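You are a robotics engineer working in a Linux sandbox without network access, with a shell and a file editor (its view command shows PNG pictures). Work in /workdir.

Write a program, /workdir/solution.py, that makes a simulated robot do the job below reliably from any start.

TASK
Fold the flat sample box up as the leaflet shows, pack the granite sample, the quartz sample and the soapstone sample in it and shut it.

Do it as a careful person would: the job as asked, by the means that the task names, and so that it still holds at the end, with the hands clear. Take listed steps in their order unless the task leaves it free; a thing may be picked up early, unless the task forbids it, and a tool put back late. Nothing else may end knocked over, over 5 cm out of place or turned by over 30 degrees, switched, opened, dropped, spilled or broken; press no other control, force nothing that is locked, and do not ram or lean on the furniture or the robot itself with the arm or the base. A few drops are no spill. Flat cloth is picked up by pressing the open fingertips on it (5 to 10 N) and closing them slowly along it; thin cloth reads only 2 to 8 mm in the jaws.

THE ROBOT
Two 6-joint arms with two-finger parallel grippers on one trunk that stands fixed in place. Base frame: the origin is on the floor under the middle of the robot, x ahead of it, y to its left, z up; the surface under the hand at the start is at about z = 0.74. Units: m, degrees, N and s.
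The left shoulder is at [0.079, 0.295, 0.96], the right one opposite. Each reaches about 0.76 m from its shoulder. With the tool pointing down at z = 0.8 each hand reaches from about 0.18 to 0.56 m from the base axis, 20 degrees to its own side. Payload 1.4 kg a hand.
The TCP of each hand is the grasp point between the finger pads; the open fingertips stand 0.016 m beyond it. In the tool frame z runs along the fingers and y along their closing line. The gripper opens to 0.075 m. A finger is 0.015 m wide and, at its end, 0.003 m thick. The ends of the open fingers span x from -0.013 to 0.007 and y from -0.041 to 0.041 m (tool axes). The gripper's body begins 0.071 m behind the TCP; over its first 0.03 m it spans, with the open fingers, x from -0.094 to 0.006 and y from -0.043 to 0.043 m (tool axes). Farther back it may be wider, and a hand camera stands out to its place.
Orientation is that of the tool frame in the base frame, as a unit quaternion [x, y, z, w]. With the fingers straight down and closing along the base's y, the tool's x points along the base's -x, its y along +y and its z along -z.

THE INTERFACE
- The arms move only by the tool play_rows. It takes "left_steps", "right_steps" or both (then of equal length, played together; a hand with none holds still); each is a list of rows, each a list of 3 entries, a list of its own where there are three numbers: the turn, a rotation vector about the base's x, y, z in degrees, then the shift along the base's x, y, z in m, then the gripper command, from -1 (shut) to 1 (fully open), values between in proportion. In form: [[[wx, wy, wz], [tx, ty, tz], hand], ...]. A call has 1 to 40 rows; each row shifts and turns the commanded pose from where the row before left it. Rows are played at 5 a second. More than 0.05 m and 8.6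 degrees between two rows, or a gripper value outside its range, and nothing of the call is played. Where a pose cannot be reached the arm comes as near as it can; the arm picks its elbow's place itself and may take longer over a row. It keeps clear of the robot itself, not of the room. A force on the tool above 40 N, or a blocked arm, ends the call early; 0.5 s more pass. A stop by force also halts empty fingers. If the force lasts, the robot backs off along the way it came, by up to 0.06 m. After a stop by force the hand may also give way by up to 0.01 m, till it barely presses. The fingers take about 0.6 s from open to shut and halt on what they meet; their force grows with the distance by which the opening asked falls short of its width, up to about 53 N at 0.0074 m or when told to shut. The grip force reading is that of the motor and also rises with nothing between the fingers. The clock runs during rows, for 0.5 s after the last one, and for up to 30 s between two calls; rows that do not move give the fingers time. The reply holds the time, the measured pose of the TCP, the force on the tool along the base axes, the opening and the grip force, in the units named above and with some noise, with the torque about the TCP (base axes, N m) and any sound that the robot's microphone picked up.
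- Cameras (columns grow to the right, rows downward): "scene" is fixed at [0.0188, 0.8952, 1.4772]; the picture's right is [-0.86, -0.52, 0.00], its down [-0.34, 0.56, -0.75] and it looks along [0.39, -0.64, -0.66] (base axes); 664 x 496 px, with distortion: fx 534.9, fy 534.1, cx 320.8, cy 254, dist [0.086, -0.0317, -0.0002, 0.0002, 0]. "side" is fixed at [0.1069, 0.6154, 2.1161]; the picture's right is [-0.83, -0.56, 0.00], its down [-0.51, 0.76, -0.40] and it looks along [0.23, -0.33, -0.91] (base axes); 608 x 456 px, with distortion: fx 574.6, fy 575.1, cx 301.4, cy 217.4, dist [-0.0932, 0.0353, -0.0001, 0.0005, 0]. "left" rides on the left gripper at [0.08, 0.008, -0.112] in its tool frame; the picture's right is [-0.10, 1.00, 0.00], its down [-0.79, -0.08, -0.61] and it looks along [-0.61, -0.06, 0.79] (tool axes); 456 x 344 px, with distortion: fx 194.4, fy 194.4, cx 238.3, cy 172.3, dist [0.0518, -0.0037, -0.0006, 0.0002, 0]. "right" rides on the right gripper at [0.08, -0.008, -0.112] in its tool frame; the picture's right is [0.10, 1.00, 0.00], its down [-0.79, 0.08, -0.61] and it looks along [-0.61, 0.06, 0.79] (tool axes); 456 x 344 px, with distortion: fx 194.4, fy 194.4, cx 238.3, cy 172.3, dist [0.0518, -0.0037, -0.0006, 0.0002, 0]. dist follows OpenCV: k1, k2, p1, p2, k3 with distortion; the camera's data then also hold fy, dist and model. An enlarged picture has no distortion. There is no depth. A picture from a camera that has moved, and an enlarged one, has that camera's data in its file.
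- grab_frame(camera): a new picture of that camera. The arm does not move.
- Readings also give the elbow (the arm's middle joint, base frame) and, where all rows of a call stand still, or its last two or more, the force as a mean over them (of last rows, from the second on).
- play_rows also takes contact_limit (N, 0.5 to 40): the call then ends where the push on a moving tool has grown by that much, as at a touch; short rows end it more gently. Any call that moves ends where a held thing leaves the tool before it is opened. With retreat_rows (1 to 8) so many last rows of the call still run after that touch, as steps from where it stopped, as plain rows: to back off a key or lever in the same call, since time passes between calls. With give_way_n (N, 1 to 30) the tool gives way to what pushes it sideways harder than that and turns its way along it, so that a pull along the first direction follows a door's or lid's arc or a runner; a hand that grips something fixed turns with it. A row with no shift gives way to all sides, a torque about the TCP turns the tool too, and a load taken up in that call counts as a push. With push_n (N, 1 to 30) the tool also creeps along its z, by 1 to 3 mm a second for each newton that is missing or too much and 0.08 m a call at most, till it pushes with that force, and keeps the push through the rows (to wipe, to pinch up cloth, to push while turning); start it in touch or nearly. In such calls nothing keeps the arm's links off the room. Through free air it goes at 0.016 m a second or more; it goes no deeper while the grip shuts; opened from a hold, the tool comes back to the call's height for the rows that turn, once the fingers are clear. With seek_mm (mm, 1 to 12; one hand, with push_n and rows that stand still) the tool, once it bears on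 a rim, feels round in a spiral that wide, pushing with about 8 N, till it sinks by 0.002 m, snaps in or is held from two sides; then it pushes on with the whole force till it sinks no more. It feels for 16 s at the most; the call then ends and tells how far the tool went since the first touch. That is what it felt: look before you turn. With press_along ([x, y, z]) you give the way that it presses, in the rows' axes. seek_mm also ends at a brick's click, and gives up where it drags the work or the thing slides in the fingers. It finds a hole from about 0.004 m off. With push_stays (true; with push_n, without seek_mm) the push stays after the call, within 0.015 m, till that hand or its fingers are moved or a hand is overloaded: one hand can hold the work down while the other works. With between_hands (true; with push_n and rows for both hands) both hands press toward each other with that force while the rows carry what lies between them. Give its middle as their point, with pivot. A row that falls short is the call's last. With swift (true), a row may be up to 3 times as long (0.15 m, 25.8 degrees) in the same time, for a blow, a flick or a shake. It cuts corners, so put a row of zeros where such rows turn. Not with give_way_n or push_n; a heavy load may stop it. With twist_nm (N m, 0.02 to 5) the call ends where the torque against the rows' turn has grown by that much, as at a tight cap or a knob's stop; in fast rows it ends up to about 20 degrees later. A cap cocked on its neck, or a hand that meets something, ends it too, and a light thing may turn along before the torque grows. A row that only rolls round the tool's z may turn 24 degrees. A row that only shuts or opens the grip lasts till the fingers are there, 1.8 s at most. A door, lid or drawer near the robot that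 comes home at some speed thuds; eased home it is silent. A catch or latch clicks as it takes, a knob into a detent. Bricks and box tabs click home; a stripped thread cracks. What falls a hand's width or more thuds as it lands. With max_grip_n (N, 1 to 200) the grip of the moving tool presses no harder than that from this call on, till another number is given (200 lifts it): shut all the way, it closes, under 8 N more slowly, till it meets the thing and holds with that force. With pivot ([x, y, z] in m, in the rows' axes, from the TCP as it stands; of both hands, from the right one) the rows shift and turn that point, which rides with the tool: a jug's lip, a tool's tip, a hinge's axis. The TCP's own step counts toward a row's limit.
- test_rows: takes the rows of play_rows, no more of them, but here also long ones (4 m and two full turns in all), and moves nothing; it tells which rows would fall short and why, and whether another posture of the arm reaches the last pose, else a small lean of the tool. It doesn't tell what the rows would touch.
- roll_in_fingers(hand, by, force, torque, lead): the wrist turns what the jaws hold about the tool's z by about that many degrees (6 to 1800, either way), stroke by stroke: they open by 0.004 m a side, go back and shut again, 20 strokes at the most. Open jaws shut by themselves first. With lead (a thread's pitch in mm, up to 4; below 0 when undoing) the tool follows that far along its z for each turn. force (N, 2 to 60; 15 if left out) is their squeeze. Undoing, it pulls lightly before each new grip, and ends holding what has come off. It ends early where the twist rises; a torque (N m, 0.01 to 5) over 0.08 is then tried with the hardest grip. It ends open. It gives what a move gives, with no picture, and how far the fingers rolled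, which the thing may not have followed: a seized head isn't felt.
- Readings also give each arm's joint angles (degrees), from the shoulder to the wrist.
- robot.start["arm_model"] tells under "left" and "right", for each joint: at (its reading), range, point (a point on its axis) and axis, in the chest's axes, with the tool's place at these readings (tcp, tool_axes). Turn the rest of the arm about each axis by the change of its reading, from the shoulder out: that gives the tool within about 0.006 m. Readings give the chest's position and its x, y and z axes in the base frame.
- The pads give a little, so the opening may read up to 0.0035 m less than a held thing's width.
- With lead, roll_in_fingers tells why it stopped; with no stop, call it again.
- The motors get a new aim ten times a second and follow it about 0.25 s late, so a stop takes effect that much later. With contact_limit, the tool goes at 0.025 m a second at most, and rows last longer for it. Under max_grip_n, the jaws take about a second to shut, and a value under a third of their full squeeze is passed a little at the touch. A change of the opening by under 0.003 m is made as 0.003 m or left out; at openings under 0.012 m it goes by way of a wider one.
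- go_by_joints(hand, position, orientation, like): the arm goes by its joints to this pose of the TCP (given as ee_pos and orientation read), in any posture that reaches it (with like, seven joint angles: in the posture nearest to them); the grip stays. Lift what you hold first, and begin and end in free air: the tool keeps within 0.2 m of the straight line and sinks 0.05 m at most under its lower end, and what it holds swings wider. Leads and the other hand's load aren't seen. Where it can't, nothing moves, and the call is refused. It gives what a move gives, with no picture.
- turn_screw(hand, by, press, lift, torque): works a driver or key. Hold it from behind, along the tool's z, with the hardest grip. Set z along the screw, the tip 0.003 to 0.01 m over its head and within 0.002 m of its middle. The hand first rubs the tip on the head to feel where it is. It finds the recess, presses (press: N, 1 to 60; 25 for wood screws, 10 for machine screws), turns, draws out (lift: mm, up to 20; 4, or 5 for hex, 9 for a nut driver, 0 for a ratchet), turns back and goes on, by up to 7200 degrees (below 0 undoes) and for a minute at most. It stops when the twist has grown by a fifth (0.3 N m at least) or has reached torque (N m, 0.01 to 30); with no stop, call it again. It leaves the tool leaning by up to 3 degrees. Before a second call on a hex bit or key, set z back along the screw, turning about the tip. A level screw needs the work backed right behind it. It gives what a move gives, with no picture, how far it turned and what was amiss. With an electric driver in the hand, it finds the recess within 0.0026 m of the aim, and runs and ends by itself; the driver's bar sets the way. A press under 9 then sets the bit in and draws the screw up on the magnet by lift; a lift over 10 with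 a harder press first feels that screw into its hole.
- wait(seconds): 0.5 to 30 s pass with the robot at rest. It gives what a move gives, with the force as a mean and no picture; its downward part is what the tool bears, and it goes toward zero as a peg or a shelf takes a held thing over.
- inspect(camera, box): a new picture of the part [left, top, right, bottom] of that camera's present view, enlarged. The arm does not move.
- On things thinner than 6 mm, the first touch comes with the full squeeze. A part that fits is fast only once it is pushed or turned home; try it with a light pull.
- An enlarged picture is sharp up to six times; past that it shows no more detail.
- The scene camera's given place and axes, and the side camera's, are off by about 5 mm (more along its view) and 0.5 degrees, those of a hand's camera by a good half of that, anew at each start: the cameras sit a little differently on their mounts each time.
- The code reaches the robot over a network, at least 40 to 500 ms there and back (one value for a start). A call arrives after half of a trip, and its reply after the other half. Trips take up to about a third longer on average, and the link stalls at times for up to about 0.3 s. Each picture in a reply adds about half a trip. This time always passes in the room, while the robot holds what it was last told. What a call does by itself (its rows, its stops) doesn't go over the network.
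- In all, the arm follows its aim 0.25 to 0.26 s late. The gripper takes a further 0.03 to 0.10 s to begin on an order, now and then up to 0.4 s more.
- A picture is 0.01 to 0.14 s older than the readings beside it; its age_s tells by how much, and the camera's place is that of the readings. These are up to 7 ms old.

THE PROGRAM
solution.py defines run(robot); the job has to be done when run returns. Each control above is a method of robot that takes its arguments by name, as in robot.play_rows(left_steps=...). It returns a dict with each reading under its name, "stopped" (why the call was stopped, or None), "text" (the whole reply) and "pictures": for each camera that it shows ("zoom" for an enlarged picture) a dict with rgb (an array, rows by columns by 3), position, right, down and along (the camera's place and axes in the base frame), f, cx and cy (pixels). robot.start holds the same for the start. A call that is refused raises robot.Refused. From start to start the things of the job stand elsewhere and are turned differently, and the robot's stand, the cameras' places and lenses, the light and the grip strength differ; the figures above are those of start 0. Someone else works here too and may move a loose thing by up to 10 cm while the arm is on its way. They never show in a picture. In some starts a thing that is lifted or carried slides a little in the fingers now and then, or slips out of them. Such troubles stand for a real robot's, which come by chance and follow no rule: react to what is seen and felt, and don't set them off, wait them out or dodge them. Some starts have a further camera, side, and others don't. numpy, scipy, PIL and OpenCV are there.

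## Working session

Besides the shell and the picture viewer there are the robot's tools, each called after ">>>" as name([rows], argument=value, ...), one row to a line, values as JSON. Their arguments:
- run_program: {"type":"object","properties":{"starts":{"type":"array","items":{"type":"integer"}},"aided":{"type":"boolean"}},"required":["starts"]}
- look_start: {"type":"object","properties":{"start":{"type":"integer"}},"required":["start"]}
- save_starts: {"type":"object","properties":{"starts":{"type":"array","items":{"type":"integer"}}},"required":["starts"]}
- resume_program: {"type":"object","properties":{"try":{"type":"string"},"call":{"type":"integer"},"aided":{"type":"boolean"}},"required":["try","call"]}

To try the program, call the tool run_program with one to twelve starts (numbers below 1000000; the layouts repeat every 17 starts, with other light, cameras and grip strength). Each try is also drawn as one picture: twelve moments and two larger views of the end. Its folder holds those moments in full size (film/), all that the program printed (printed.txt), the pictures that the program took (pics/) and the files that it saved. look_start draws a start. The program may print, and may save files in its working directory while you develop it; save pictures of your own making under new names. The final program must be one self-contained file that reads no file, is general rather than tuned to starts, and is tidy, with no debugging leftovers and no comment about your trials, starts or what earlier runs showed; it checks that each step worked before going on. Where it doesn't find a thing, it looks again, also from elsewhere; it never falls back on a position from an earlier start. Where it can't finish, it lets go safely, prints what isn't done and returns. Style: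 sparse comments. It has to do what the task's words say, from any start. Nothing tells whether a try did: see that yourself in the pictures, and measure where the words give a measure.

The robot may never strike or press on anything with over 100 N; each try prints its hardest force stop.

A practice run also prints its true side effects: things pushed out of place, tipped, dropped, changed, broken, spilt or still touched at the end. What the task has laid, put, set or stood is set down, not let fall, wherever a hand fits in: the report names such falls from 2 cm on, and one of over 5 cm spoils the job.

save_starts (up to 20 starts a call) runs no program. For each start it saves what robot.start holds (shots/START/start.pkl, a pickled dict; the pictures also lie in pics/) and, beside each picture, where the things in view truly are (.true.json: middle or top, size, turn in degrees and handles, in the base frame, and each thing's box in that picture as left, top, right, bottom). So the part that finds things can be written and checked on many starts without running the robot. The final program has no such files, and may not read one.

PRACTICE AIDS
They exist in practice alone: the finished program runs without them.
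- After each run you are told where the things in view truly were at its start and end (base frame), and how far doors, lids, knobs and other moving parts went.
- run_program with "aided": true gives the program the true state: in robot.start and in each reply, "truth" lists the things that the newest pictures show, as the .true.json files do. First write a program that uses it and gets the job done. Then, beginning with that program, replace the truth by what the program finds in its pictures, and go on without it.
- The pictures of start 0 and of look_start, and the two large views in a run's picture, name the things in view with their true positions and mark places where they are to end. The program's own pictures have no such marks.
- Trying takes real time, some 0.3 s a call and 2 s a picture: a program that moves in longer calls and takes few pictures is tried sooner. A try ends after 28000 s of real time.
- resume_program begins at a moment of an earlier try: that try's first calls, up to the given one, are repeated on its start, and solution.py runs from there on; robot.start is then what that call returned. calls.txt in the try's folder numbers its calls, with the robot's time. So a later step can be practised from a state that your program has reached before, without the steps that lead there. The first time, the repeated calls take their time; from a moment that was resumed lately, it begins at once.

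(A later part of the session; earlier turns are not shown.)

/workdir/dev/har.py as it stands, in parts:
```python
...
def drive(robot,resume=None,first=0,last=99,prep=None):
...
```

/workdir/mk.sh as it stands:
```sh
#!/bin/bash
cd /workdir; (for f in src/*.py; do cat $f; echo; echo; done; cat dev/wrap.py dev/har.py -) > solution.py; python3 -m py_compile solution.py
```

```bash
cd /workdir; cat src/j_fold.py
```

```text
# ---------------------------------------------------------------- folding

def bends(name):
    return [{name: a} for a in range(0, 113, 4)]


FRONTS = [{'front': f, 'top': c / 2, 'inner': c / 2} for f in range(0, 91, 10) for c in (0, 15, 40, 65, 90, 115, 145, 180)]
LOCKED = {'front': 90, 'top': 88, 'inner': 92, 'left': 90, 'right': 90, 'left front ear': 90, 'right front ear': 90}
SHUT = {'back': 88, 'lid': 93, 'flap': 85, 'left wing': 90, 'right wing': 90}
AJAR = {'back': 53, 'lid': 48, 'flap': 52}
LIDS = [{'back': back, 'lid': lid} for back in range(48, 89, 10) for lid in range(3, 94, 10)]


def need(worth, what):
    if worth < -.3:
        raise Trouble('there is no room to ' + what)


class Folder(Worker):
    """The single folds. The left hand folds; the right one pins the card and sweeps the lid over."""

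    def plan_crease(self, box, name):
        options = []
        for hand, stance in itertools.product(SIDE, itertools.product((0, .025, -.025), (0, 8, -8, 16, -16), (1, -1))):
            ways = [Lever(box, name, stance, rest).bent(angle) for rest, angle in ((0, 0), (14, 72), (60, 160))]
            options.append((abs(stance[0]) * 3 + abs(stance[1]) / 50, hand, ways, stance))
        return self.choose(options, [box.folded({name: angle}) for angle in (0, 72, 150)])

    def crease(self, name, least, aim):
        """Overbend a panel in stages until it stays at the angle aimed at."""
        if self.box.angle[name] >= least:
            return
        worth, hand, stance, _ = self.plan_crease(self.box, name)
        log('crease', name, hand, stance, '%.2f' % worth)  #dbg
        need(worth, 'fold the ' + name)
        self.park(OTHER[hand])
        self.travel(hand, Lever(self.box, name, stance, 0).way(0, OPEN, up=.07))
        self.look(hand, loose=2)
        self.shapes = bends(name)
        full = np.interp(aim, *SPRING[::-1])
        for _ in range(9):
            rest = max(self.box.angle[name], 0)
            if rest >= least:
                return self.withdraw(hand)
            goal = 36 if rest < 9 else min(full, Lever(self.box, name, stance, rest).reach())
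            reached = self.bend(hand, name, stance, rest, goal)
            for ear in EARS:
                if ear.startswith(name) and reached > 135:
                    self.world.expect(ear, min(self.box.angle[ear], (138 - reached) * .9), 6)
            self.check((hand, 'scene'), {name: max(rest, np.interp(reached, *SPRING))}, 3 if reached > 110 else 5)
            lack = aim - self.box.angle[name]
            if goal >= full and lack < 25:
                least -= 2 * (full >= 170 and rest > 75)
                full = min(full + lack, 170)
        raise Trouble('the %s does not stay folded' % name)

    def bend(self, name, panel, stance, rest, goal):
        hand, lever = self.hands[name], Lever(self.box, panel, stance, rest)
        self.glide(name, lever.way(lever.tilt, OPEN, up=.015))
        self.look(name)
        lever = Lever(self.box, panel, stance, rest)
        seat = 7 * (rest < 9)
        self.settle(name, lever.way(lever.tilt, OPEN, up=.004), .0015)
        self.work(name, [lever.way(lever.tilt, OPEN, press=3, seat=.4 * seat), lever.way(lever.tilt, OPEN, press=20, seat=seat)],
                  pace=.01)
        angle = rest
        if rest < 9:
            # A flat panel is lifted by its edge, through the friction of a light squeeze.
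            self.jaws(name, 0, max_grip_n=14)
            slack = hand.gap - lever.shape(rest)[1]
            log('  slack %.1f sq %.0f' % (slack * 1000, hand.squeeze))  #dbg
            while angle < goal - 4 and hand.gap > lever.shape(angle)[1] + max(slack, -.005) - .007:
                if not self.follow({name: [lever.bent(a, True) for a in angle + np.arange(1.5, 10, 1.5)]}, pace=.01):
                    break
                angle += 9
        else:
            angles = np.linspace(rest, goal, int((goal - rest) / 3) + 2)
            for part in [angles] if goal < 110 else [angles[:-7], angles[-7:], [goal] * 8]:
                if not self.follow({name: [lever.bent(a) for a in part]}, pace=.01, max_grip_n=14):
                    break
                angle = part[-1] if goal < 110 else lever.reached(self.here(name), hand.gap)
                log('   ', '%.0f %.0f' % (part[-1], angle), 'inset %.1f' % (lever.inset * 1000), 'true %.0f' % self.robot.angles()[panel])  #dbg
        state(self, name, '  bend %s %.0f->%.0f' % (panel, rest, angle), panel)  #dbg
        tilt = lever.shape(angle)[0]
        gaps = np.linspace(hand.gap, OPEN, int((OPEN - hand.gap) / .012) + 2)[1:]
        self.work(name, [lever.way(tilt, gap, press=14) for gap in gaps]
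                  + [lever.way(tilt, OPEN, press=3), lever.way(tilt, OPEN, up=.015)], max_grip_n=200)
        hand.trim *= 0
        return angle

    def plan_ears(self, box, names):
        """Worth, the lean for each ear, and the right hand's pose on the lid."""
        angles, best = (-30, 50, 105, 155), (-9, None, None)
        for away in (0, 12, 24):
            worth, leans, ways = 1 - away / 100, {}, []
            for name in names:
                choices = (away,) if 'back' in name else (0, 12, -12, -24)
                options = [(abs(lean) / 150, 'left', ear_ways(box, name, lean, angles), lean) for lean in choices]
                value, _, leans[name], path = self.choose(options, [box.folded({name: a}) for a in angles])
                worth, ways = min(worth, value), ways + path
            if worth > best[0]:
                value, hold = self.plan_hold('right', box, grid((-.04, 0, .04), (.22, .245, .27)), (0, 12, 24, 36), .07, 20,
                                             self.swept('left', ways))
                best = max(best, (min(worth, value), leans, hold), key=lambda plan: plan[0])
        return best

    def fold_ears(self):
        names = [name for name in EARS if self.box.angle[name] < 78]
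        if names:
            worth, leans, hold = self.plan_ears(self.box, names)
            log('ears', leans, '%.2f' % worth)  #dbg
            need(worth, 'fold the ears')
            self.park('left')
            self.pin('right', hold)
            for name in names:
                self.fold_ear(name, leans[name])
            self.park('left')
            self.unpin()

    def fold_ear(self, name, lean):
        self.travel('left', ear_ways(self.box, name, lean, [-35])[0].moved(Z * .055))
        self.look('left')
        self.shapes = bends(name)
        for goal in (154, 162, 168, 168):
            box = self.box
            first = max(box.angle[name], 0) - 35
            self.glide('left', ear_ways(box, name, lean, [first])[0].moved(Z * .055))
            self.settle('left', ear_ways(box, name, lean, [first])[0], .002)
            self.stroke('left', ear_ways(box, name, lean, np.linspace(first + 10, goal, 18)), every=6, most=6, gain=.6, pace=.012)
            state(self, 'left', '  ear %s' % goal, name, 'left', 'right')  #dbg
            self.call('wait', seconds=2)
            self.work('left', ear_ways(box, name, lean, np.linspace(145, 60, 7)))
            state(self, 'left', '  released', name, 'left', 'right')  #dbg
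            self.withdraw('left', Z * .055)
            self.check(('left', 'scene'), {name: 86})
            if self.box.angle[name] >= 78:
                return
        raise Trouble('the %s does not stay folded' % name)

    def plan_front(self, box):
        """Worth, the left hand's stance, and the right hand's pose on the floor."""
        keys = ROLL[[1, 4, 7, 11]]
        boxes = [box.folded(dict(zip(('front', 'top', 'inner'), angles))) for angles in [(0, 0, 0), *keys[:, :3]]]
        options = [(abs(stance[0]) / 100, 'left', [front_way(box, stance, *LIFT[0])] + [roll_way(box, stance, *key) for key in keys],
                    stance) for stance in itertools.product((0, 10, -10), (1, -1))]
        worth, _, stance, ways = self.choose(options, boxes)
        options = [(abs(prop[2] - 35) / 100, 'right', [prop_way(box, prop)], prop)
                   for prop in itertools.product(SIDE, (.04, .05, .06), (25, 32, 38, 43), (1, -1))]
        value, _, prop, _ = self.choose(options, [box], self.swept('left', ways))
        return min(worth, value), stance, prop

    def front_shape(self):
        angle = self.box.angle
        return angle['front'], angle['top'] + angle['inner']

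    def front_locked(self):
        front, curl = self.front_shape()
        return front > 83 and curl > 168

    def fold_front(self):
        """Raise the front wall, roll the inner wall over the ears and press its tabs into the slots."""
        if not self.front_locked():
            worth, stance, prop = self.plan_front(self.box)
            log('front', stance, prop, '%.2f' % worth)  #dbg
            need(worth, 'fold the front wall')
            self.park('left')
            self.prop_wall(prop)
            self.travel('left', front_way(self.box, stance, -190, 60, 12, 55))
            self.look('left')
            self.shapes = FRONTS
            for _ in range(3):
                if self.front_shape()[0] < 15:
                    self.lift_front(stance)
            if self.front_shape()[0] < 15:
                raise Trouble('the front wall does not come up')
            self.roll_front(stance)
            self.lock_front(stance)
            self.hold = 'right', prop_way(self.box, prop, PROP + OPEN, 4)
            self.follow({'right': [prop_way(self.box, prop, PROPPED, 8), self.hold[1]]})
            self.unpin()
        self.seat_front()

    def prop_wall(self, stance):
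        """Pin the floor and hold a side wall upright, as a stop for the front wall."""
        wide = PROP + OPEN
        self.travel('right', prop_way(self.box, stance, wide).moved(Z * .055))
        self.look('right')
        box = self.box
        way = prop_way(box, stance, wide)
        self.settle('right', way.moved(Z * .008), .0015)
        self.follow({'right': [way.moved(0 * Z), way, way]}, pace=.01)
        self.follow({'right': [prop_way(box, stance, u) for u in (.108, .102, .098, PROPPED, PROPPED)]}, pace=.01)
        self.hold = 'right', prop_way(box, stance)
        self.world.expect(stance[0], 91, 2)
        state(self, 'right', '  propped', 'left', 'right')  #dbg

    def lift_front(self, stance):
        box = self.box
        self.glide('left', front_way(box, stance, -186, 25, 12, 55))
        self.look('left')
        box = self.box
        self.settle('left', front_way(box, stance, -180, 4, 12, 55), .001)
        keys = [LIFT[0]] * 3 + keyed(LIFT, (3, 3, 2, 2, 2, 3, 3))
        self.stroke('left', [front_way(box, stance, *key) for key in keys], every=3, gain=0, pace=.008)
        state(self, 'left', '  lifted', 'front', 'top', 'inner')  #dbg
        self.work('left', [front_way(box, stance, *key) for key in LEAVE])
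        self.hands['left'].trim *= 0
        self.check(('left', 'scene'), {'front': 27, 'top': 1, 'inner': 1})

    def roll_front(self, stance):
        box, (front, curl) = self.box, self.front_shape()
        ways = [roll_way(box, stance, *key) for key in roll_keys(front, max(curl, 2))]
        toward = rot(-box.u, max(front + curl, 90)) @ Z
        self.glide('left', ways[0].moved(-toward * .025 + Z * .03))
        self.settle('left', ways[0].moved(-toward * .012), .001)
        self.settle('left', ways[0].moved(-toward * .003), .001)
        self.stroke('left', ways[1:], pace=.008)

    def lock_front(self, stance):
        """Squeeze the double wall shut by small strokes, then draw the inner wall down with the pads."""
        box, hand = self.box, self.hands['left']

        def way(tilt, z, gap, ask=0., press=0.):
            return front_way(box, stance, -83.5, z, tilt, gap * 1000, up=-press, ask=ask * 1000)

        self.jaws('left', 0)
        for _ in range(6):
            state(self, 'left', '  squeezed', 'front', 'top', 'inner')  #dbg
            if not .0096 < hand.gap < .022:
                break
            self.work('left', [way(8, 15, hand.gap, press=4)] * 2)
            self.work('left', [way(5, 15, hand.gap + .003, hand.gap + .005)] * 2)
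            self.settle('left', way(1, 8, hand.gap - .003, hand.asked), .001)
            self.work('left', [way(1, 8, .011)] * 2)
            self.jaws('left', 0, rows=5)
        if not .007 < hand.gap < .0105:
            raise Trouble('the inner wall does not come down')
        self.work('left', [way(0, 10, .009, press=8)] * 2)
        self.jaws('left', 0, rows=10, max_grip_n=13)
        self.work('left', [way(0, 8, .009, press=press) for press in (10, 14, 18, 22, 22)])
        state(self, 'left', '  drawn', 'front', 'top', 'inner')  #dbg
        self.work('left', [way(0, 8, .009)] * 2)
        self.jaws('left', .022, rows=4, max_grip_n=200)
        self.withdraw('left', Z * .075)
        self.check(('left', 'scene'), LOCKED, 3)

    def seat_front(self):
        self.travel('left', horn_way(self.box, -5, up=.03))
        self.look('left')
        if self.front_locked():
            box = self.box
            self.land('left', horn_way(box, -5, 12))
            self.follow({'left': [horn_way(box, -5, press) for press in (20, 27, 33, 33, 33, 33)]}, pace=.01)
            state(self, 'left', '  seated', 'front', 'top', 'inner')  #dbg
            self.follow({'left': [horn_way(box, -5, 10), horn_way(box, -5)]})
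            self.withdraw('left')
            self.check(('left', 'scene'), LOCKED, 3)
        if not self.front_locked():
            raise Trouble('the front wall does not stay locked')

    def plan_swing(self, box):
        angles = 0, 50, 98
        options = [(abs(stance[0]) * 3 + abs(stance[1]) / 100, 'left', [swing_way(box, stance, a, .003) for a in angles], stance)
                   for stance in itertools.product((0, .03, -.03), (0, 15, -15, 30, -30), (1, -1))]
        return self.choose(options, [box.folded({'back': a}) for a in angles])

    def raise_lid(self):
        """Take the lid by its flap and bend the back wall up, so that the lid stays raised."""
        if self.box.angle['back'] > 35:
            return
        worth, _, stance, _ = self.plan_swing(self.box)
        log('swing', stance, '%.2f' % worth)  #dbg
        need(worth, 'raise the lid')
        self.park('right')
        way = swing_way(self.box, stance, self.box.angle['back'], .035)
        self.travel('left', way.moved(-way.R[:, 2] * .045))
        self.look('left')
        box, first = self.box, max(self.box.angle['back'], 0)
        self.shapes = bends('back')
        self.settle('left', swing_way(box, stance, first, .035), .002)
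        self.jaws('left', 0, max_grip_n=30)
        if self.hands['left'].gap < .001:
            raise Trouble('the flap is not in the fingers')
        self.stroke('left', [swing_way(box, stance, a, 0, 1) for a in np.linspace(first + 4, 100, 25)],
                    every=5, most=1.5, gain=.3, pace=.015)
        state(self, 'left', '  swung', 'back', 'lid', 'flap')  #dbg
        self.call('wait', seconds=2)
        self.work('left', [swing_way(box, stance, a, 0, .3) for a in np.linspace(95, 52, 10)])
        self.jaws('left', .04, max_grip_n=200)
        self.withdraw('left', -self.here('left').R[:, 2] * .045)
        self.world.expect('back', 48, 5)
        self.travel('left', horn_way(box, 42, up=.04))
        self.check(('left', 'scene', 'side'), {'back': 48, 'lid': 3, 'flap': box.angle['flap']})
        if self.box.angle['back'] <= 35:
            raise Trouble('the lid does not stay raised')

    def plan_sweep(self, box):
        options = [(abs(stance[0] - .02) * 3 + abs(stance[1]) / 100, 'right', [sweep_way(box, stance, *key) for key in SWEEP[::3]], stance)
                   for stance in itertools.product((0, .02, .04), (0, -15, -25), (1, -1))]
        return self.choose(options, [box.folded({'back': back, 'lid': lid}) for back, lid in ((48, 0), (90, 0), (90, 70))])

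    def shut_lid(self):
        """The right hand sweeps the lid over; the flap slides down the left hand's fingers into the box."""
        worth, _, stance, _ = self.plan_sweep(self.box)
        log('sweep', stance, '%.2f' % worth)  #dbg
        need(worth, 'shut the lid')
        self.travel('left', horn_way(self.box, 42, up=.025))
        self.look('left', loose=2)
        self.hold = 'left', horn_way(self.box, 42, 18)
        self.land(*self.hold)
        state(self, 'left', '  horn set')  #dbg
        first = sweep_way(self.box, stance, *SWEEP[0])
        self.travel('right', first.moved(self.box.v * .07))
        self.glide('right', first)
        self.look('right', 'left')
        self.shapes = LIDS
        self.stroke('right', [sweep_way(self.box, stance, *key) for key in keyed(SWEEP, [3])], gain=.4, pace=.012)
        state(self, 'right', '  over', 'back', 'lid', 'flap', 'left wing', 'right wing')  #dbg
        self.hold = None
        self.expect(AJAR, 6)
        self.tuck(stance)
        self.park('right')
        self.withdraw('left')
        self.inspect_lid()

    def tuck(self, stance):
        box = self.box

        def both(lean, inward, z, press):
            self.follow({'left': [horn_way(box, lean, 24, inward)] * 2, 'right': [sweep_way(box, stance, -15, z, -2, -press)] * 2},
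                        pace=.01, turn=4)
            state(self, 'left', '  horn %d' % lean, 'back', 'lid', 'flap')  #dbg
            state(self, 'right', '       ')  #dbg
            return self.here('right').tip[2] - TABLE

        def lid(z, press):
            self.follow({'right': [sweep_way(box, stance, -15, z, -2, -press, 58)] * 2}, pace=.01)

        for key in ((32, 2, 78, 3), (22, 3.5, 76, 4), (12, 4.5, 74, 5), (4, 4.5, 72, 6)):
            high = both(*key)
        for press in (8, 10, 12, 14, 16):
            if both(4, 4.5, 64, press) < high - .012:
                break
        for key in ((12, 3, 60, 11), (22, 2, 58, 11), (28, 1, 56, 5)):
            low = both(*key)
        if low > .066:
            lid(75, 0)
            self.withdraw('right', Z * .05 + box.v * .1)
            raise Trouble('the flap does not go in')
        self.follow({'left': [horn_way(box, *key) for key in ((30, 12), (33, 5), (35, 0))]})
        self.withdraw('left', Z * .02 - box.v * .04)
        state(self, 'right', '  horn off', 'back', 'lid', 'flap')  #dbg
        for z, press in ((50, 6), (46.5, 10), (46.5, 15)):
            lid(z, press)
        self.call('wait', seconds=2)
        lid(46.5, 0)
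        self.withdraw('right')

    def inspect_lid(self):
        """The lid is shut if card covers the whole top and lies level."""
        self.expect(SHUT, 3)
        self.shapes = ()
        self.travel('left', self.lookout('left', -8))
        views = self.look('left', 'scene', 'side', loose=2)
        P = np.array([self.box.at(u, v, .047) for u, v in grid(np.linspace(-.075, .075, 12), np.linspace(-.055, .06, 8))])
        covers = [(view.read(view.cardness(), P) > 0).sum() / view.sees(P).sum() for view in views if view.sees(P).mean() > .5]
        log('  covers', fmt(covers, 2), '%.0f %.0f' % (self.box.angle['back'], self.box.angle['lid']))  #dbg
        self.park('left')
        if max(covers, default=0) < .8 or self.box.angle['back'] + self.box.angle['lid'] < 174:
            self.expect(AJAR, 6)
            self.shapes = LIDS
            raise Trouble('the lid does not stay shut')
```

```bash
cd /workdir; cat src/k_job.py
```

```text
# ---------------------------------------------------------------- the job

LOOKOUTS = (('right', 5, NEAR), ('left', 30, NEAR), ('left', 25, FAR), ('left', -5, FAR), ('left', -30, FAR),
            ('left', -25, NEAR), ('left', -60, NEAR), ('right', 25, FAR), ('right', 50, NEAR))
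WALLS = dict.fromkeys(SIDE, 84)
EARED = {**WALLS, **dict.fromkeys(EARS, 88)}
TRAY = dict.fromkeys([*EARED, 'front', 'top', 'inner'], 90)
READY = {**TRAY, 'left wing': 92, 'right wing': 92, 'flap': 55}
BERTHS = .055, -.055, 0
CARRY = TABLE + .043


class Job(Folder):

    def __init__(self, robot):
        super().__init__(robot)
        for name in SIDE:
            self.world.fit_mount(self.view(name, robot.start['pictures'][name]), self.hands[name].gap)
        self.room, self.bench, self.stones, self.tours = None, None, {}, 0

    def tour(self):
        """Pictures of the whole table from both hands and the fixed cameras, a little differently each time."""
        views, offset = [], (0, 9, -9)[self.tours % 3]
        self.tours += 1
        for name, turn, pitch in (*LOOKOUTS, ('right', PARKING['right'] - offset, NEAR)):
            hand, start = self.hands[name], self.hands[name].posture
            way = np.radians([turn + offset, *pitch, 90, 0]) - start
            steps = np.linspace(0, 1, int(abs(way).max() / .08) + 2)[1:]
            if not self.play({name: [(hand.command(start + way * t), OPEN) for t in steps]}, pace=.045, turn=8):
                raise Trouble('the %s hand was stopped on its way' % name)
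            if len(views) < len(LOOKOUTS):
                views.append(self.picture(name))
        return views + self.pictures(self.fixed, grid((.2, .8), (-.4, .7), [TABLE]))

    def locate(self, views, centres, yaws):
        """Find the box anew among the given places and turns."""
        p, yaw = find_card(views, self.box, centres, yaws)
        poses = [(p, yaw)] + [(p + .135 * rot(Z, yaw) @ Y, yaw + 180)] * (len(yaws) > 30)
        trials = [self.world.trial(views, self.shapes, self.world.near(views, *pose)) for pose in poses]
        log('locate', ['%.2f' % t[0] for t in trials])  #dbg
        if not (self.world.accept(views, max(trials, key=lambda trial: trial[0])) and self.world.update(views)):
            raise Trouble('the box is not to be found')

    def survey(self):
        first = [] if self.tours else [self.view(name, picture) for name, picture in self.robot.start['pictures'].items()]
        views = first + self.tour()
        for name in {view.name for view in views}:
            own = [view for view in views if view.name == name]
            colour = table_colour(own)
            if colour is None:
                views = [view for view in views if view.name != name]
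            else:
                self.tables[name] = colour
                for view in own:
                    view.table = colour
        self.locate(views, grid(np.arange(.2, .65, .025), np.arange(-.15, .5, .025), [TABLE]), np.arange(-180, 180, 8))
        self.room = Room(views, self.box)
        self.find_samples(views)

    def find_samples(self, views):
        places = grid(np.arange(.2, .72, .006), np.arange(-.42, .56, .006), [TABLE + .008])
        found = [s for s in find_stones(views, places[self.room.distance(places, True) > .01], range(0, 180, 10)) if s.score > .47]
        found = [refine_stone(views, stone, .008) or stone for stone in found[:4]]
        unlike = {(name, stone): stone.unlike(name, views) for name in TINTS for stone in found}
        picks = itertools.permutations(found + [None] * (len(TINTS) - len(found)), len(TINTS))
        best = min(picks, key=lambda pick: sum(unlike.get(pair, 0) for pair in zip(TINTS, pick)))
        self.stones = {name: stone for name, stone in zip(TINTS, best) if stone}
        log_stones(self, found)  #dbg

    def recover(self):
        """After a setback: find the box again, and what now stands around it."""
        if self.room is None:
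            return
        box, steps = self.box, np.arange(-.13, .131, .02)
        for name in NAMES[1:]:
            self.world.loosen(5 + PANEL[name], np.radians(3))
        for name in SIDE:
            self.park(name)
        views = self.tour()
        self.locate(views, box.p + grid(steps, steps, [0]), box.yaw + np.arange(-48, 49, 8))
        self.room = Room(views, self.box)
        self.find_samples(views)

    # ------------------------------------------------------------ bringing the blank to where both hands can work

    def crowding(self, box, poses):
        """How closely things, or the table's near edge, press on the card at each pose (x, y, yaw)."""
        Q = (box.rim()[RIM_HINGE == 0][::2] - box.p) @ box.R
        c, s = cos(poses[:, 2:]), sin(poses[:, 2:])
        P = np.stack([poses[:, :1] + c * Q[:, 0] - s * Q[:, 1], poses[:, 1:2] + s * Q[:, 0] + c * Q[:, 1],
                      TABLE + Q[:, 2] + 0 * c], -1)
        return (np.maximum(1 - self.room.distance(P) / .03, 0) ** 3 + np.clip(.15 - P[..., 0], 0, .05)).sum(1)

    def rate_bench(self, pose, enough):
        flat, worth = Box(np.r_[pose[:2], TABLE, 0, 0, np.radians(pose[2]), np.zeros(len(NAMES) - 1)]), 1
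        tray, ready = flat.folded(TRAY), flat.folded(READY)
        for plan in (lambda: self.plan_sweep(ready), lambda: self.plan_swing(ready), lambda: self.plan_front(flat.folded(EARED)),
                     lambda: self.plan_ears(flat.folded(WALLS), EARS),
                     *[lambda name=name: self.plan_crease(tray, name) for name in ('left wing', 'right wing', 'flap')]):
            if worth > enough:
                worth = min(worth, plan()[0])
        return worth

    def choose_bench(self):
        """The pose of the blank, with its lid toward the right hand, at which all later folds have most room."""
        poses = grid(np.arange(.355, .42, .012), np.arange(.27, .39, .015), np.arange(-188, -166, 4))
        costs = self.crowding(self.box.folded(dict.fromkeys(SIDE, 0)), poses) / 3
        costs += (((poses - (.383, .318, -178)) / (.08, .1, 30)) ** 2).sum(1)
        best = -9, None
        for i in np.argsort(costs)[:25]:
            if .65 - costs[i] > best[0]:
                worth = min(self.rate_bench(poses[i], best[0] + costs[i]), .65) - costs[i]
                best = max(best, (worth, poses[i]), key=lambda pair: pair[0])
        log('bench', fmt(best[1], 2), '%.2f' % best[0])  #dbg
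        return best[1]

    def route(self, box, goal):
        """Poses that slide the box to the goal, keeping it off the other things."""
        step = np.array([.02, .02, 5])
        low = np.array([-5, -20, -36])
        shape = np.array([16, 26, 72])
        cells = grid(*[range(n) for n in shape]).astype(int)
        poses = goal + (cells + low) * step
        toll = 1 + 3 * self.crowding(box, poses) + 300 * np.maximum(.31 - poses[:, 0], 0)
        links = []
        for move in grid(*[(-1, 0, 1)] * 3).astype(int)[14:]:
            ends = (cells + move) % (99, 99, shape[2])
            a = np.flatnonzero((ends < shape).all(1))
            b = np.ravel_multi_index(ends[a].T, shape)
            links.append((norm(move * (1, 1, .8)) * (toll[a] + toll[b]), a, b))
        cost, a, b = (np.concatenate(column) for column in zip(*links))
        before = csgraph.dijkstra(csr_matrix((cost, (a, b)), shape=(len(cells),) * 2), False,
                                  np.ravel_multi_index(-low, shape), True)[1]
        here = np.r_[box.p[:2], box.yaw]
        path, i = [here], norm(wrap(poses - here) / step).argmin()
        while before[i] >= 0:
            i = before[i]
            path.append(path[-1] + wrap(poses[i] - path[-1]))
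        path = np.array(path + [path[-1] + wrap(goal - path[-1])] * (len(path) == 1))
        path[1:-1] = (path[:-2] + path[1:-1] + path[2:]) / 3
        return path

    def plan_drag(self, boxes):
        """The grip on a standing side wall that takes the box farthest along its route."""
        best = 0, None, None, 0
        walls = [wall for wall in SIDE if boxes[0].angle[wall] > 65]
        for name, stance in itertools.product(SIDE, itertools.product(walls, (0, .035, -.035), (0, 18, -18), (1, -1))):
            other, count, least = self.parked(OTHER[name]), 0, 1
            for box in boxes:
                worth = self.rate(name, [wall_way(box, stance, .02)], [box], other, .25)
                if worth <= .25:
                    break
                count, least = count + 1, min(least, worth)
            value = count + 2 * least - abs(stance[1]) * 30 - abs(stance[2]) / 15 + 3 * (count == len(boxes))
            if count > 1 and value > best[0]:
                best = value, name, stance, count
        return best[1:]

    def place_box(self):
        if self.bench is None:
            self.bench = self.choose_bench()
        for leg in range(10):
            box = self.box
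            off = wrap(np.r_[box.p[:2], box.yaw] - self.bench)
            if norm(off[:2]) < .014 + .002 * leg and abs(off[2]) < 3.5 + .5 * leg:
                return
            boxes = [box.placed(pose, pose[2]) for pose in self.route(box, self.bench)]
            name, stance, count = self.plan_drag(boxes)
            log('drag', name, stance, count, len(boxes), fmt(off, 3))  #dbg
            if name is None:
                raise Trouble('there is no room to slide the box')
            self.drag(name, stance, boxes[:count])
        raise Trouble('the box does not come to its place')

    def drag(self, name, stance, boxes):
        self.park(OTHER[name])
        self.travel(name, wall_way(self.box, stance, .035).moved(Z * .05))
        self.look(name, loose=2)
        self.glide(name, wall_way(self.box, stance, .035))
        self.jaws(name, 0, max_grip_n=35)
        if not .0005 < self.hands[name].gap < .006:
            raise Trouble('the wall is not in the fingers')
        self.follow({name: [wall_way(box, stance, 0) for box in boxes[1:] + boxes[-1:]]}, pace=.015, turn=4)
        self.jaws(name, .035, max_grip_n=200)
        asked, here = wall_way(boxes[-1], stance, 0), self.here(name)
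        turn = np.degrees(rlog(here.R @ asked.R.T)[2])
        self.world.put(here.p + rot(Z, turn) @ (boxes[-1].p - asked.p), boxes[-1].yaw + turn, .012, 5)
        self.withdraw(name)
        self.look(name, 'scene', 'side')

    def raise_sides(self):
        for name in sorted(SIDE, key=lambda name: -self.plan_crease(self.box, name)[0]):
            if max(self.box.angle[wall] for wall in SIDE) > 65 and self.plan_crease(self.box, name)[0] < .7:
                self.place_box()
            self.crease(name, 79, 85)

    # ------------------------------------------------------------ the samples

    def berth_of(self, stone):
        """The berth in the box that a stone lies in, if any."""
        u, v, _ = (stone.p - self.box.p) @ self.box.R
        straight = abs(wrap(stone.yaw - self.box.yaw, 180)) < 12
        return next((berth for berth in BERTHS if straight and abs(u - berth) < .013 and abs(v) < .03), None)

    def plan_carry(self, name, stone, goals):
        """The best grip and path from a stone to one of the goals, each a list of places to pass."""
        box, options = self.box, []
        for stops in goals:
            places = [np.r_[s.p[:2], s.yaw] for s in [stone, *stops]]
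            path = []
            for a, b in zip(places, places[1:]):
                path += list(np.linspace(a, b, int(max(norm(b[:2] - a[:2]) / .02, abs(b[2] - a[2]) / 7)) + 2)[1:])
            path = [Stone(np.r_[x, y, CARRY], yaw) for x, y, yaw in path]
            for stance in itertools.product((1, -1), (0, 10, -10, 20, -20, 28, -28)):
                ways = [stone_way(stone, stance, .064, up) for up in (0, .06)]
                ways += [stone_way(s, stance, .045) for s in path[3::4] + stops[-1:]]
                options.append((abs(stance[1]) / 70 + len(path) / 200, name, ways, (stance, stops[-1], path)))
        return self.choose(options, [box])

    def plan_berthing(self, stone, berth):
        box, goals = self.box, []
        u, v, _ = (stone.p - box.p) @ box.R
        gates = [(0, .008)] if abs(u) < .1 and abs(v) < .08 else [(0, .17), (0, .008)]
        turn = wrap(box.yaw - stone.yaw, 180)
        for yaw in stone.yaw + turn + np.array([0, -180 * np.sign(turn)]):
            goals.append([Stone(box.at(*gate, THICK), yaw) for gate in gates + [(berth, .008)]])
        return self.plan_carry('left', stone, goals)

    def plan_relay(self, stone, berth):
        """A carry by the right hand on to the flat lid, where the left hand can take the stone."""
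        box = self.box
        turns = wrap(box.yaw - stone.yaw + np.array([0, 30, -30, 60, -60]), 180)
        spots = [Stone(box.at(0, v, THICK), stone.yaw + turn) for v in (.21, .24) for turn in turns]
        goals = [[spot] for spot in spots if self.plan_berthing(spot, berth)[0] > .3]
        return self.plan_carry('right', stone, goals)

    def sight_stone(self, name, sample, reach=.016):
        """Correct a sample's place by the hand's own camera."""
        stone = refine_stone([self.picture(name)], self.stones[sample], reach, 15)
        log_stone(self, sample, stone)  #dbg
        if stone is None or stone.score < .35:
            raise Trouble('the %s sample is not where it was' % sample)
        self.stones[sample] = stone
        return stone

    def carry(self, sample, name, stance, goal, path):
        hand = self.hands[name]

        def keep(ways, **options):
            self.work(name, ways, **options)
            if not .035 < hand.gap < .048:
                raise Trouble('the %s sample is not in the fingers' % sample)

        self.park(OTHER[name])
        self.travel(name, stone_way(self.stones[sample], stance, .066, .065))
        stone = self.sight_stone(name, sample)
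        self.settle(name, stone_way(stone, stance, .066, .035), .0015)
        stone.p[2] = TABLE
        self.glide(name, stone_way(stone, stance, .066), pace=.01)
        stone.p[2] += np.clip((self.here(name).p - stone_way(stone, stance, 0).p)[2] - .003, 0, 1)
        state(self, name, '  support %.1f' % ((stone.p[2] - TABLE) * 1000))  #dbg
        if stone.p[2] > TABLE + .02:
            raise Trouble('the fingers do not get down beside the %s sample' % sample)
        self.follow({name: [stone_way(stone, stance, .066)] * 2})
        self.jaws(name, 0)
        keep([stone_way(stone, stance, 0, up, -2.3 * min(1, up / .01)) for up in np.linspace(0, CARRY - stone.p[2], 5)[1:]])
        keep([stone_way(s, stance, 0, 0, -2.3) for s in path])
        keep([stone_way(goal, stance, 0, up, -2.3) for up in (.03, .022, .014, .008, .004, 0)], pace=.008)
        keep([stone_way(goal, stance, 0, 0, 4)] * 2)
        state(self, name, '  down')  #dbg
        self.jaws(name, .05, rows=2)
        self.follow({name: [stone_way(goal, stance, .05)]})
        self.withdraw(name, Z * .07)
        self.stones[sample] = goal
        self.sight_stone(name, sample)

    def pack(self):
        for sample in TINTS:
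            if sample not in self.stones:
                raise Trouble('the %s sample is not to be found' % sample)
            if self.berth_of(self.stones[sample]) is not None:
                continue
            taken = [self.berth_of(stone) for stone in self.stones.values()]
            berth = next(berth for berth in BERTHS if berth not in taken)
            worth, name, plan, _ = self.plan_berthing(self.stones[sample], berth)
            if worth < .3:
                value, name, relay, _ = self.plan_relay(self.stones[sample], berth)
                log('relay', sample, '%.2f %.2f' % (worth, value), relay and relay[0])  #dbg
                if value > worth:
                    need(value, 'take the %s sample' % sample)
                    self.carry(sample, 'right', *relay)
                    worth, name, plan, _ = self.plan_berthing(self.stones[sample], berth)
            log('berth', sample, '%.2f' % worth, plan and plan[0])  #dbg
            need(worth, 'pack the %s sample' % sample)
            self.carry(sample, 'left', *plan)
            self.look('left', 'scene')
        if any(self.berth_of(stone) is None for stone in self.stones.values()):
            raise Trouble('a sample lies askew in the box')

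    def crease_lid(self):
        for name, least, aim in (('left wing', 86, 95), ('right wing', 86, 95), ('flap', 46, 55)):
            self.crease(name, least, aim)

    def steps(self):
        """What is to be done, how, and whether the box must be in its place for it."""
        return [('find the blank', self.survey, False),
                ('raise the side walls', self.raise_sides, False),
                ('fold the ears in', self.fold_ears, True),
                ('fold the front wall', self.fold_front, True),
                ('pack the samples', self.pack, True),
                ("fold the lid's wings and flap", self.crease_lid, True),
                ('raise the lid', self.raise_lid, True),
                ('shut the lid', self.shut_lid, False)]

    def attempt(self, step, placed):
        for again in range(6):
            try:
                if again:
                    self.recover()
                if placed:
                    self.place_box()
                return step()
            except (Trouble, self.robot.Refused) as trouble:
                log('TROUBLE', trouble)  #dbg
                on_trouble(self, trouble)  #dbg
                self.let_go()
                reason = trouble
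        raise Trouble(reason)


def run(robot):
    job = Job(robot)
    steps = job.steps()
    for i, (_, *step) in enumerate(steps):
        try:
            job.attempt(*step)
        except Trouble as trouble:
            print('Not done: %s (%s).' % (', '.join(what for what, *_ in steps[i:]), trouble))
            return
    print('The samples are packed and the box is shut.')
```

```bash
cd /workdir; ./mk.sh <<'E'
SAVE=True
def run(robot): drive(robot)
E
cp -r src /tmp/src_079; df -h /workdir | tail -1; du -sh runs
```

```text
/dev/vda        252G  3.9G   78G   5% /
2.1G	runs
```

>>> run_program(starts=[1,2,3,4], aided=true)

```text
start 1: the program ran to its end; ended at 1306 s after 627 calls; force stops 1, the hardest at 40 N; side effects: none; picture: runs/079_start1/film.png
truly, at the start (base frame, m): flat sample box middle [0.413, 0.115, 0.741], turned -102.0 degrees; granite sample middle [0.371, -0.132, 0.764], turned -4.0 degrees; flat sample box inside top [0.415, 0.114, 0.743], turned -102.0 degrees; quartz sample middle [0.449, -0.14, 0.764], turned -9.0 degrees; soapstone sample middle [0.527, -0.147, 0.764], turned -5.0 degrees; flat sample box right front ear middle [0.286, 0.021, 0.741], turned to -0.0 degrees (shut 90.0, open 0.0); flat sample box inner wall middle [0.264, 0.146, 0.741], turned to 0.0 degrees (shut 90.0, open 0.0); flat sample box wall top middle [0.288, 0.141, 0.741], turned to -0.0 degrees (shut 90.0, open 0.0); flat sample box front wall middle [0.312, 0.136, 0.741], turned to -0.0 degrees (shut 90.0, open 0.0); flat sample box right side middle [0.389, -0.001, 0.741], turned to 0.0 degrees (shut 90.0, open 0.0); flat sample box left front ear middle [0.335, 0.252, 0.741], turned to -0.0 degrees (shut 90.0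, open 0.0); flat sample box left side middle [0.438, 0.23, 0.741], turned to 0.0 degrees (shut 90.0, open 0.0); flat sample box right back ear middle [0.489, -0.022, 0.741], turned to 0.0 degrees (shut 90.0, open 0.0); flat sample box back wall middle [0.514, 0.093, 0.741], turned to -0.0 degrees (shut 90.0, open 0.0); stone sample board middle [0.449, -0.14, 0.747], turned -6.0 degrees; scrap tray middle [0.6, -0.345, 0.753], turned -90.0 degrees
truly, at the end (base frame, m): flat sample box middle [0.36, 0.313, 0.741], turned -180.0 degrees; granite sample middle [0.301, 0.31, 0.753], turned -1.0 degrees; flat sample box inside top [0.36, 0.311, 0.743], turned -180.0 degrees; quartz sample middle [0.412, 0.308, 0.753], turned 0.0 degrees; soapstone sample middle [0.357, 0.307, 0.753], turned 0.0 degrees; flat sample box right front ear middle [0.29, 0.391, 0.763], turned to 89.5 degrees (shut 90.0, open 0.0); flat sample box wall top middle [0.36, 0.392, 0.784], turned to 94.7 degrees (shut 90.0, open 0.0); flat sample box front wall middle [0.36, 0.395, 0.763], turned to 89.4 degrees (shut 90.0, open 0.0); flat sample box inner wall middle [0.36, 0.388, 0.763], turned to 84.6 degrees (shut 90.0, open 0.0); flat sample box lid flap middle [0.36, 0.383, 0.761], turned to 83.9 degrees (shut 90.0, open 0.0); flat sample box right side middle [0.264, 0.312, 0.763], turned to 89.8 degrees (shut 90.0, open 0.0); flat sample box right lid wing middle [0.269, 0.308, 0.765], turned to 92.5 degrees (shut 90.0, open 0.0); stone sample board middle [0.449, -0.14, 0.747], turned -6.0 degrees; flat sample box lid middle [0.36, 0.306, 0.781], turned to 95.2 degrees (shut 90.0, open 0.0); scrap tray middle [0.6, -0.345, 0.753], turned -90.0 degrees; flat sample box left front ear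 middle [0.429, 0.392, 0.763], turned to 89.5 degrees (shut 90.0, open 0.0)
truly, parts that move: flat sample box right front ear turns from 90 (shut) to 0 (open) degrees: -0 at the start, -23.6 to 168 on the way, 89.5 at the end; flat sample box inner wall turns from 90 (shut) to 0 (open) degrees: 0 at the start, 0 to 108.4 on the way, 84.6 at the end; flat sample box wall top turns from 90 (shut) to 0 (open) degrees: -0 at the start, -0 to 94.9 on the way, 94.7 at the end; flat sample box front wall turns from 90 (shut) to 0 (open) degrees: -0 at the start, -8.4 to 90.9 on the way, 89.4 at the end; flat sample box right side turns from 90 (shut) to 0 (open) degrees: 0 at the start, 0 to 144.7 on the way, 89.8 at the end; flat sample box left front ear turns from 90 (shut) to 0 (open) degrees: -0 at the start, -22.4 to 157.8 on the way, 89.5 at the end; flat sample box left side turns from 90 (shut) to 0 (open) degrees: 0 at the start, 0 to 144.3 on the way, 89.8 at the end; flat sample box right back ear turns from 90 (shut) to 0 (open) degrees: 0 at the start, -23.6 to 158.2 on the way, 89.3 at the end
DONE

start 2: the program ran to its end; ended at 454 s after 254 calls; force stops 0; side effects: none; picture: runs/079_start2/film.png
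truly, at the start (base frame, m): flat sample box middle [0.386, 0.197, 0.741], turned -98.0 degrees; granite sample middle [0.401, -0.163, 0.764], turned 94.0 degrees; flat sample box inside top [0.388, 0.197, 0.743], turned -98.0 degrees; quartz sample middle [0.399, -0.085, 0.764], turned 89.0 degrees; soapstone sample middle [0.397, -0.007, 0.764], turned 93.0 degrees; flat sample box left side middle [0.402, 0.314, 0.741], turned to 0.0 degrees (shut 90.0, open 0.0); stone sample board middle [0.399, -0.085, 0.747], turned 92.0 degrees; flat sample box front wall middle [0.284, 0.212, 0.741], turned to -0.0 degrees (shut 90.0, open 0.0); flat sample box left front ear middle [0.298, 0.329, 0.741], turned to -0.0 degrees (shut 90.0, open 0.0); flat sample box wall top middle [0.259, 0.215, 0.741], turned to -0.0 degrees (shut 90.0, open 0.0); flat sample box inner wall middle [0.235, 0.218, 0.741], turned to 0.0 degrees (shut 90.0, open 0.0); flat sample box back wall middle [0.488, 0.183, 0.741], turned to -0.0 degrees (shut 90.0, open 0.0); flat sample box left back ear middle [0.504, 0.3, 0.741], turned to 0.0 degrees (shut 90.0, open 0.0); flat sample box right side middle [0.37, 0.08, 0.741], turned to 0.0 degrees (shut 90.0, open 0.0); flat sample box right front ear middle [0.265, 0.095, 0.741], turned to -0.0 degrees (shut 90.0, open 0.0); flat sample box right back ear middle [0.471, 0.066, 0.741], turned to 0.0 degrees (shut 90.0, open 0.0)
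truly, at the end (base frame, m): flat sample box middle [0.354, 0.37, 0.742], turned -176.0 degrees; granite sample middle [0.401, -0.163, 0.764], turned 94.0 degrees; flat sample box inside top [0.355, 0.369, 0.743], turned -176.0 degrees; quartz sample middle [0.399, -0.085, 0.764], turned 89.0 degrees; soapstone sample middle [0.397, -0.007, 0.764], turned 93.0 degrees; flat sample box right front ear middle [0.239, 0.466, 0.763], turned to -25.3 degrees (shut 90.0, open 0.0); flat sample box inner wall middle [0.345, 0.523, 0.742], turned to 0.0 degrees (shut 90.0, open 0.0); flat sample box right side middle [0.257, 0.364, 0.763], turned to 87.8 degrees (shut 90.0, open 0.0); flat sample box wall top middle [0.347, 0.498, 0.742], turned to 0.0 degrees (shut 90.0, open 0.0); flat sample box front wall middle [0.348, 0.473, 0.742], turned to 0.4 degrees (shut 90.0, open 0.0); flat sample box left front ear middle [0.452, 0.481, 0.762], turned to -8.9 degrees (shut 90.0, open 0.0); flat sample box right back ear middle [0.253, 0.264, 0.763], turned to -25.3 degrees (shut 90.0, open 0.0); stone sample board middle [0.399, -0.085, 0.747], turned 92.0 degrees; scrap tray middle [0.6, -0.245, 0.753], turned -90.0 degrees; flat sample box left side middle [0.454, 0.376, 0.763], turned to 81.3 degrees (shut 90.0, open 0.0); flat sample box back wall middle [0.361, 0.267, 0.742], turned to -0.3 degrees (shut 90.0, open 0.0)
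truly, parts that move: flat sample box left side turns from 90 (shut) to 0 (open) degrees: 0 at the start, 0 to 145.9 on the way, 81.3 at the end; flat sample box front wall turns from 90 (shut) to 0 (open) degrees: -0 at the start, -0 to 0.4 on the way, 0.4 at the end; flat sample box left front ear turns from 90 (shut) to 0 (open) degrees: -0 at the start, -26.9 to 0.1 on the way, -8.9 at the end; flat sample box wall top turns from 90 (shut) to 0 (open) degrees: -0 at the start, -0 to -0 on the way, 0 at the end; flat sample box inner wall turns from 90 (shut) to 0 (open) degrees: 0 at the start, 0 to 0 on the way, 0 at the end; flat sample box back wall turns from 90 (shut) to 0 (open) degrees: -0 at the start, -0.4 to 0.1 on the way, -0.3 at the end; flat sample box left back ear turns from 90 (shut) to 0 (open) degrees: 0 at the start, -26.9 to 0.1 on the way, -8.8 at the end; flat sample box right side turns from 90 (shut) to 0 (open) degrees: 0 at the start, 0 to 148.7 on the way, 87.8 at the end
GAVE UP there is no room to fold the ears

start 3: the program ran to its end; ended at 1121 s after 642 calls; force stops 0; side effects: none; picture: runs/079_start3/film.png
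truly, at the start (base frame, m): flat sample box middle [0.399, 0.19, 0.741], turned -104.0 degrees; granite sample middle [0.432, -0.013, 0.764], turned -92.0 degrees; flat sample box inside top [0.4, 0.19, 0.743], turned -104.0 degrees; quartz sample middle [0.427, -0.091, 0.764], turned -97.0 degrees; soapstone sample middle [0.422, -0.169, 0.764], turned -93.0 degrees; stone sample board middle [0.427, -0.091, 0.747], turned -94.0 degrees; flat sample box right front ear middle [0.268, 0.101, 0.741], turned to -0.0 degrees (shut 90.0, open 0.0); flat sample box front wall middle [0.299, 0.215, 0.741], turned to -0.0 degrees (shut 90.0, open 0.0); flat sample box right side middle [0.37, 0.075, 0.741], turned to 0.0 degrees (shut 90.0, open 0.0); flat sample box wall top middle [0.274, 0.221, 0.741], turned to -0.0 degrees (shut 90.0, open 0.0); flat sample box inner wall middle [0.251, 0.227, 0.741], turned to -0.0 degrees (shut 90.0, open 0.0); flat sample box right back ear middle [0.47, 0.051, 0.741], turned to 0.0 degrees (shut 90.0, open 0.0); flat sample box back wall middle [0.499, 0.165, 0.741], turned to -0.0 degrees (shut 90.0, open 0.0); flat sample box left front ear middle [0.325, 0.33, 0.741], turned to 0.0 degrees (shut 90.0, open 0.0); flat sample box left side middle [0.427, 0.305, 0.741], turned to 0.0 degrees (shut 90.0, open 0.0); flat sample box right lid wing middle [0.571, 0.035, 0.741], turned to 0.0 degrees (shut 90.0, open 0.0)
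truly, at the end (base frame, m): flat sample box middle [0.363, 0.361, 0.741], turned 180.0 degrees; granite sample middle [0.303, 0.358, 0.753], turned -179.0 degrees; flat sample box inside top [0.363, 0.359, 0.743], turned 180.0 degrees; quartz sample middle [0.413, 0.354, 0.753], turned -179.0 degrees; soapstone sample middle [0.358, 0.349, 0.753], turned 179.0 degrees; flat sample box right front ear middle [0.294, 0.44, 0.763], turned to 89.5 degrees (shut 90.0, open 0.0); flat sample box wall top middle [0.363, 0.439, 0.784], turned to 95.0 degrees (shut 90.0, open 0.0); flat sample box right side middle [0.266, 0.361, 0.763], turned to 89.8 degrees (shut 90.0, open 0.0); flat sample box right lid wing middle [0.271, 0.356, 0.765], turned to 89.9 degrees (shut 90.0, open 0.0); flat sample box front wall middle [0.363, 0.442, 0.763], turned to 89.3 degrees (shut 90.0, open 0.0); flat sample box inner wall middle [0.363, 0.435, 0.763], turned to 84.1 degrees (shut 90.0, open 0.0); flat sample box lid flap middle [0.363, 0.431, 0.761], turned to 84.3 degrees (shut 90.0, open 0.0); flat sample box lid middle [0.363, 0.354, 0.781], turned to 95.2 degrees (shut 90.0, open 0.0); flat sample box left front ear middle [0.433, 0.439, 0.763], turned to 89.5 degrees (shut 90.0, open 0.0); flat sample box right back ear middle [0.29, 0.283, 0.763], turned to 89.3 degrees (shut 90.0, open 0.0); stone sample board middle [0.427, -0.091, 0.747], turned -94.0 degrees
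truly, parts that move: flat sample box right front ear turns from 90 (shut) to 0 (open) degrees: -0 at the start, -28.2 to 168.6 on the way, 89.5 at the end; flat sample box front wall turns from 90 (shut) to 0 (open) degrees: -0 at the start, -7.2 to 91.1 on the way, 89.3 at the end; flat sample box right side turns from 90 (shut) to 0 (open) degrees: 0 at the start, 0 to 148.6 on the way, 89.8 at the end; flat sample box wall top turns from 90 (shut) to 0 (open) degrees: -0 at the start, -0 to 98.4 on the way, 95 at the end; flat sample box inner wall turns from 90 (shut) to 0 (open) degrees: -0 at the start, -0 to 109.8 on the way, 84.1 at the end; flat sample box right back ear turns from 90 (shut) to 0 (open) degrees: 0 at the start, -28.5 to 156.5 on the way, 89.3 at the end; flat sample box back wall turns from 90 (shut) to 0 (open) degrees: -0 at the start, -0.6 to 90.7 on the way, 87.2 at the end; flat sample box left front ear turns from 90 (shut) to 0 (open) degrees: 0 at the start, -32.1 to 157.3 on the way, 89.5 at the end
DONE

start 4: the program ran to its end; ended at 794 s after 423 calls; force stops 1, the hardest at 140 N; side effects: sample board was pushed out of place; scrap tray was pushed out of place; picture: runs/079_start4/film.png
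truly, at the start (base frame, m): flat sample box middle [0.419, 0.265, 0.741], turned -108.0 degrees; granite sample middle [0.484, -0.012, 0.764], turned -104.0 degrees; flat sample box inside top [0.42, 0.264, 0.743], turned -108.0 degrees; quartz sample middle [0.462, -0.086, 0.764], turned -109.0 degrees; soapstone sample middle [0.441, -0.161, 0.764], turned -105.0 degrees; flat sample box right front ear middle [0.282, 0.185, 0.741], turned to -0.0 degrees (shut 90.0, open 0.0); flat sample box right side middle [0.383, 0.152, 0.741], turned to 0.0 degrees (shut 90.0, open 0.0); flat sample box front wall middle [0.32, 0.296, 0.741], turned to -0.0 degrees (shut 90.0, open 0.0); flat sample box wall top middle [0.297, 0.304, 0.741], turned to -0.0 degrees (shut 90.0, open 0.0); flat sample box inner wall middle [0.273, 0.311, 0.741], turned to -0.0 degrees (shut 90.0, open 0.0); flat sample box right back ear middle [0.48, 0.121, 0.741], turned to 0.0 degrees (shut 90.0, open 0.0); flat sample box back wall middle [0.517, 0.233, 0.741], turned to -0.0 degrees (shut 90.0, open 0.0); flat sample box left front ear middle [0.354, 0.409, 0.741], turned to -0.0 degrees (shut 90.0, open 0.0); flat sample box left side middle [0.455, 0.377, 0.741], turned to 0.0 degrees (shut 90.0, open 0.0); flat sample box right lid wing middle [0.58, 0.099, 0.741], turned to 0.0 degrees (shut 90.0, open 0.0); flat sample box left back ear middle [0.552, 0.346, 0.741], turned to 0.0 degrees (shut 90.0, open 0.0)
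truly, at the end (base frame, m): flat sample box middle [0.4, 0.095, 0.742], turned -169.0 degrees; granite sample middle [0.599, -0.238, 0.764], turned -158.0 degrees; flat sample box inside top [0.4, 0.093, 0.743], turned -169.0 degrees; quartz sample middle [0.525, -0.265, 0.764], turned -163.0 degrees; soapstone sample middle [0.456, -0.309, 0.764], turned -150.0 degrees; flat sample box lid flap middle [0.457, -0.194, 0.742], turned to 0.0 degrees (shut 90.0, open 0.0); stone sample board middle [0.525, -0.267, 0.747], turned -161.0 degrees; flat sample box right lid wing middle [0.333, -0.126, 0.742], turned to 0.2 degrees (shut 90.0, open 0.0); flat sample box lid middle [0.439, -0.102, 0.741], turned to 0.0 degrees (shut 90.0, open 0.0); flat sample box right back ear middle [0.344, 0.002, 0.764], turned to 86.1 degrees (shut 90.0, open 0.0); flat sample box left lid wing middle [0.546, -0.084, 0.742], turned to 0.1 degrees (shut 90.0, open 0.0)
truly, parts that move: flat sample box right front ear turns from 90 (shut) to 0 (open) degrees: -0 at the start, -30.5 to 165.7 on the way, 92.8 at the end; flat sample box right side turns from 90 (shut) to 0 (open) degrees: 0 at the start, 0 to 147.7 on the way, 86.7 at the end; flat sample box front wall turns from 90 (shut) to 0 (open) degrees: -0 at the start, -9.1 to 42.1 on the way, 15.2 at the end; flat sample box wall top turns from 90 (shut) to 0 (open) degrees: -0 at the start, -0 to 10.2 on the way, 0.4 at the end; flat sample box inner wall turns from 90 (shut) to 0 (open) degrees: -0 at the start, -0 to 8.9 on the way, 0.6 at the end; flat sample box right back ear turns from 90 (shut) to 0 (open) degrees: 0 at the start, -30.4 to 154.4 on the way, 86.1 at the end; flat sample box back wall turns from 90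 (shut) to 0 (open) degrees: -0 at the start, -6.9 to 2.1 on the way, -0 at the end; flat sample box left front ear turns from 90 (shut) to 0 (open) degrees: -0 at the start, -78.9 to 0.1 on the way, -22.1 at the end
GAVE UP the box is not to be found
```

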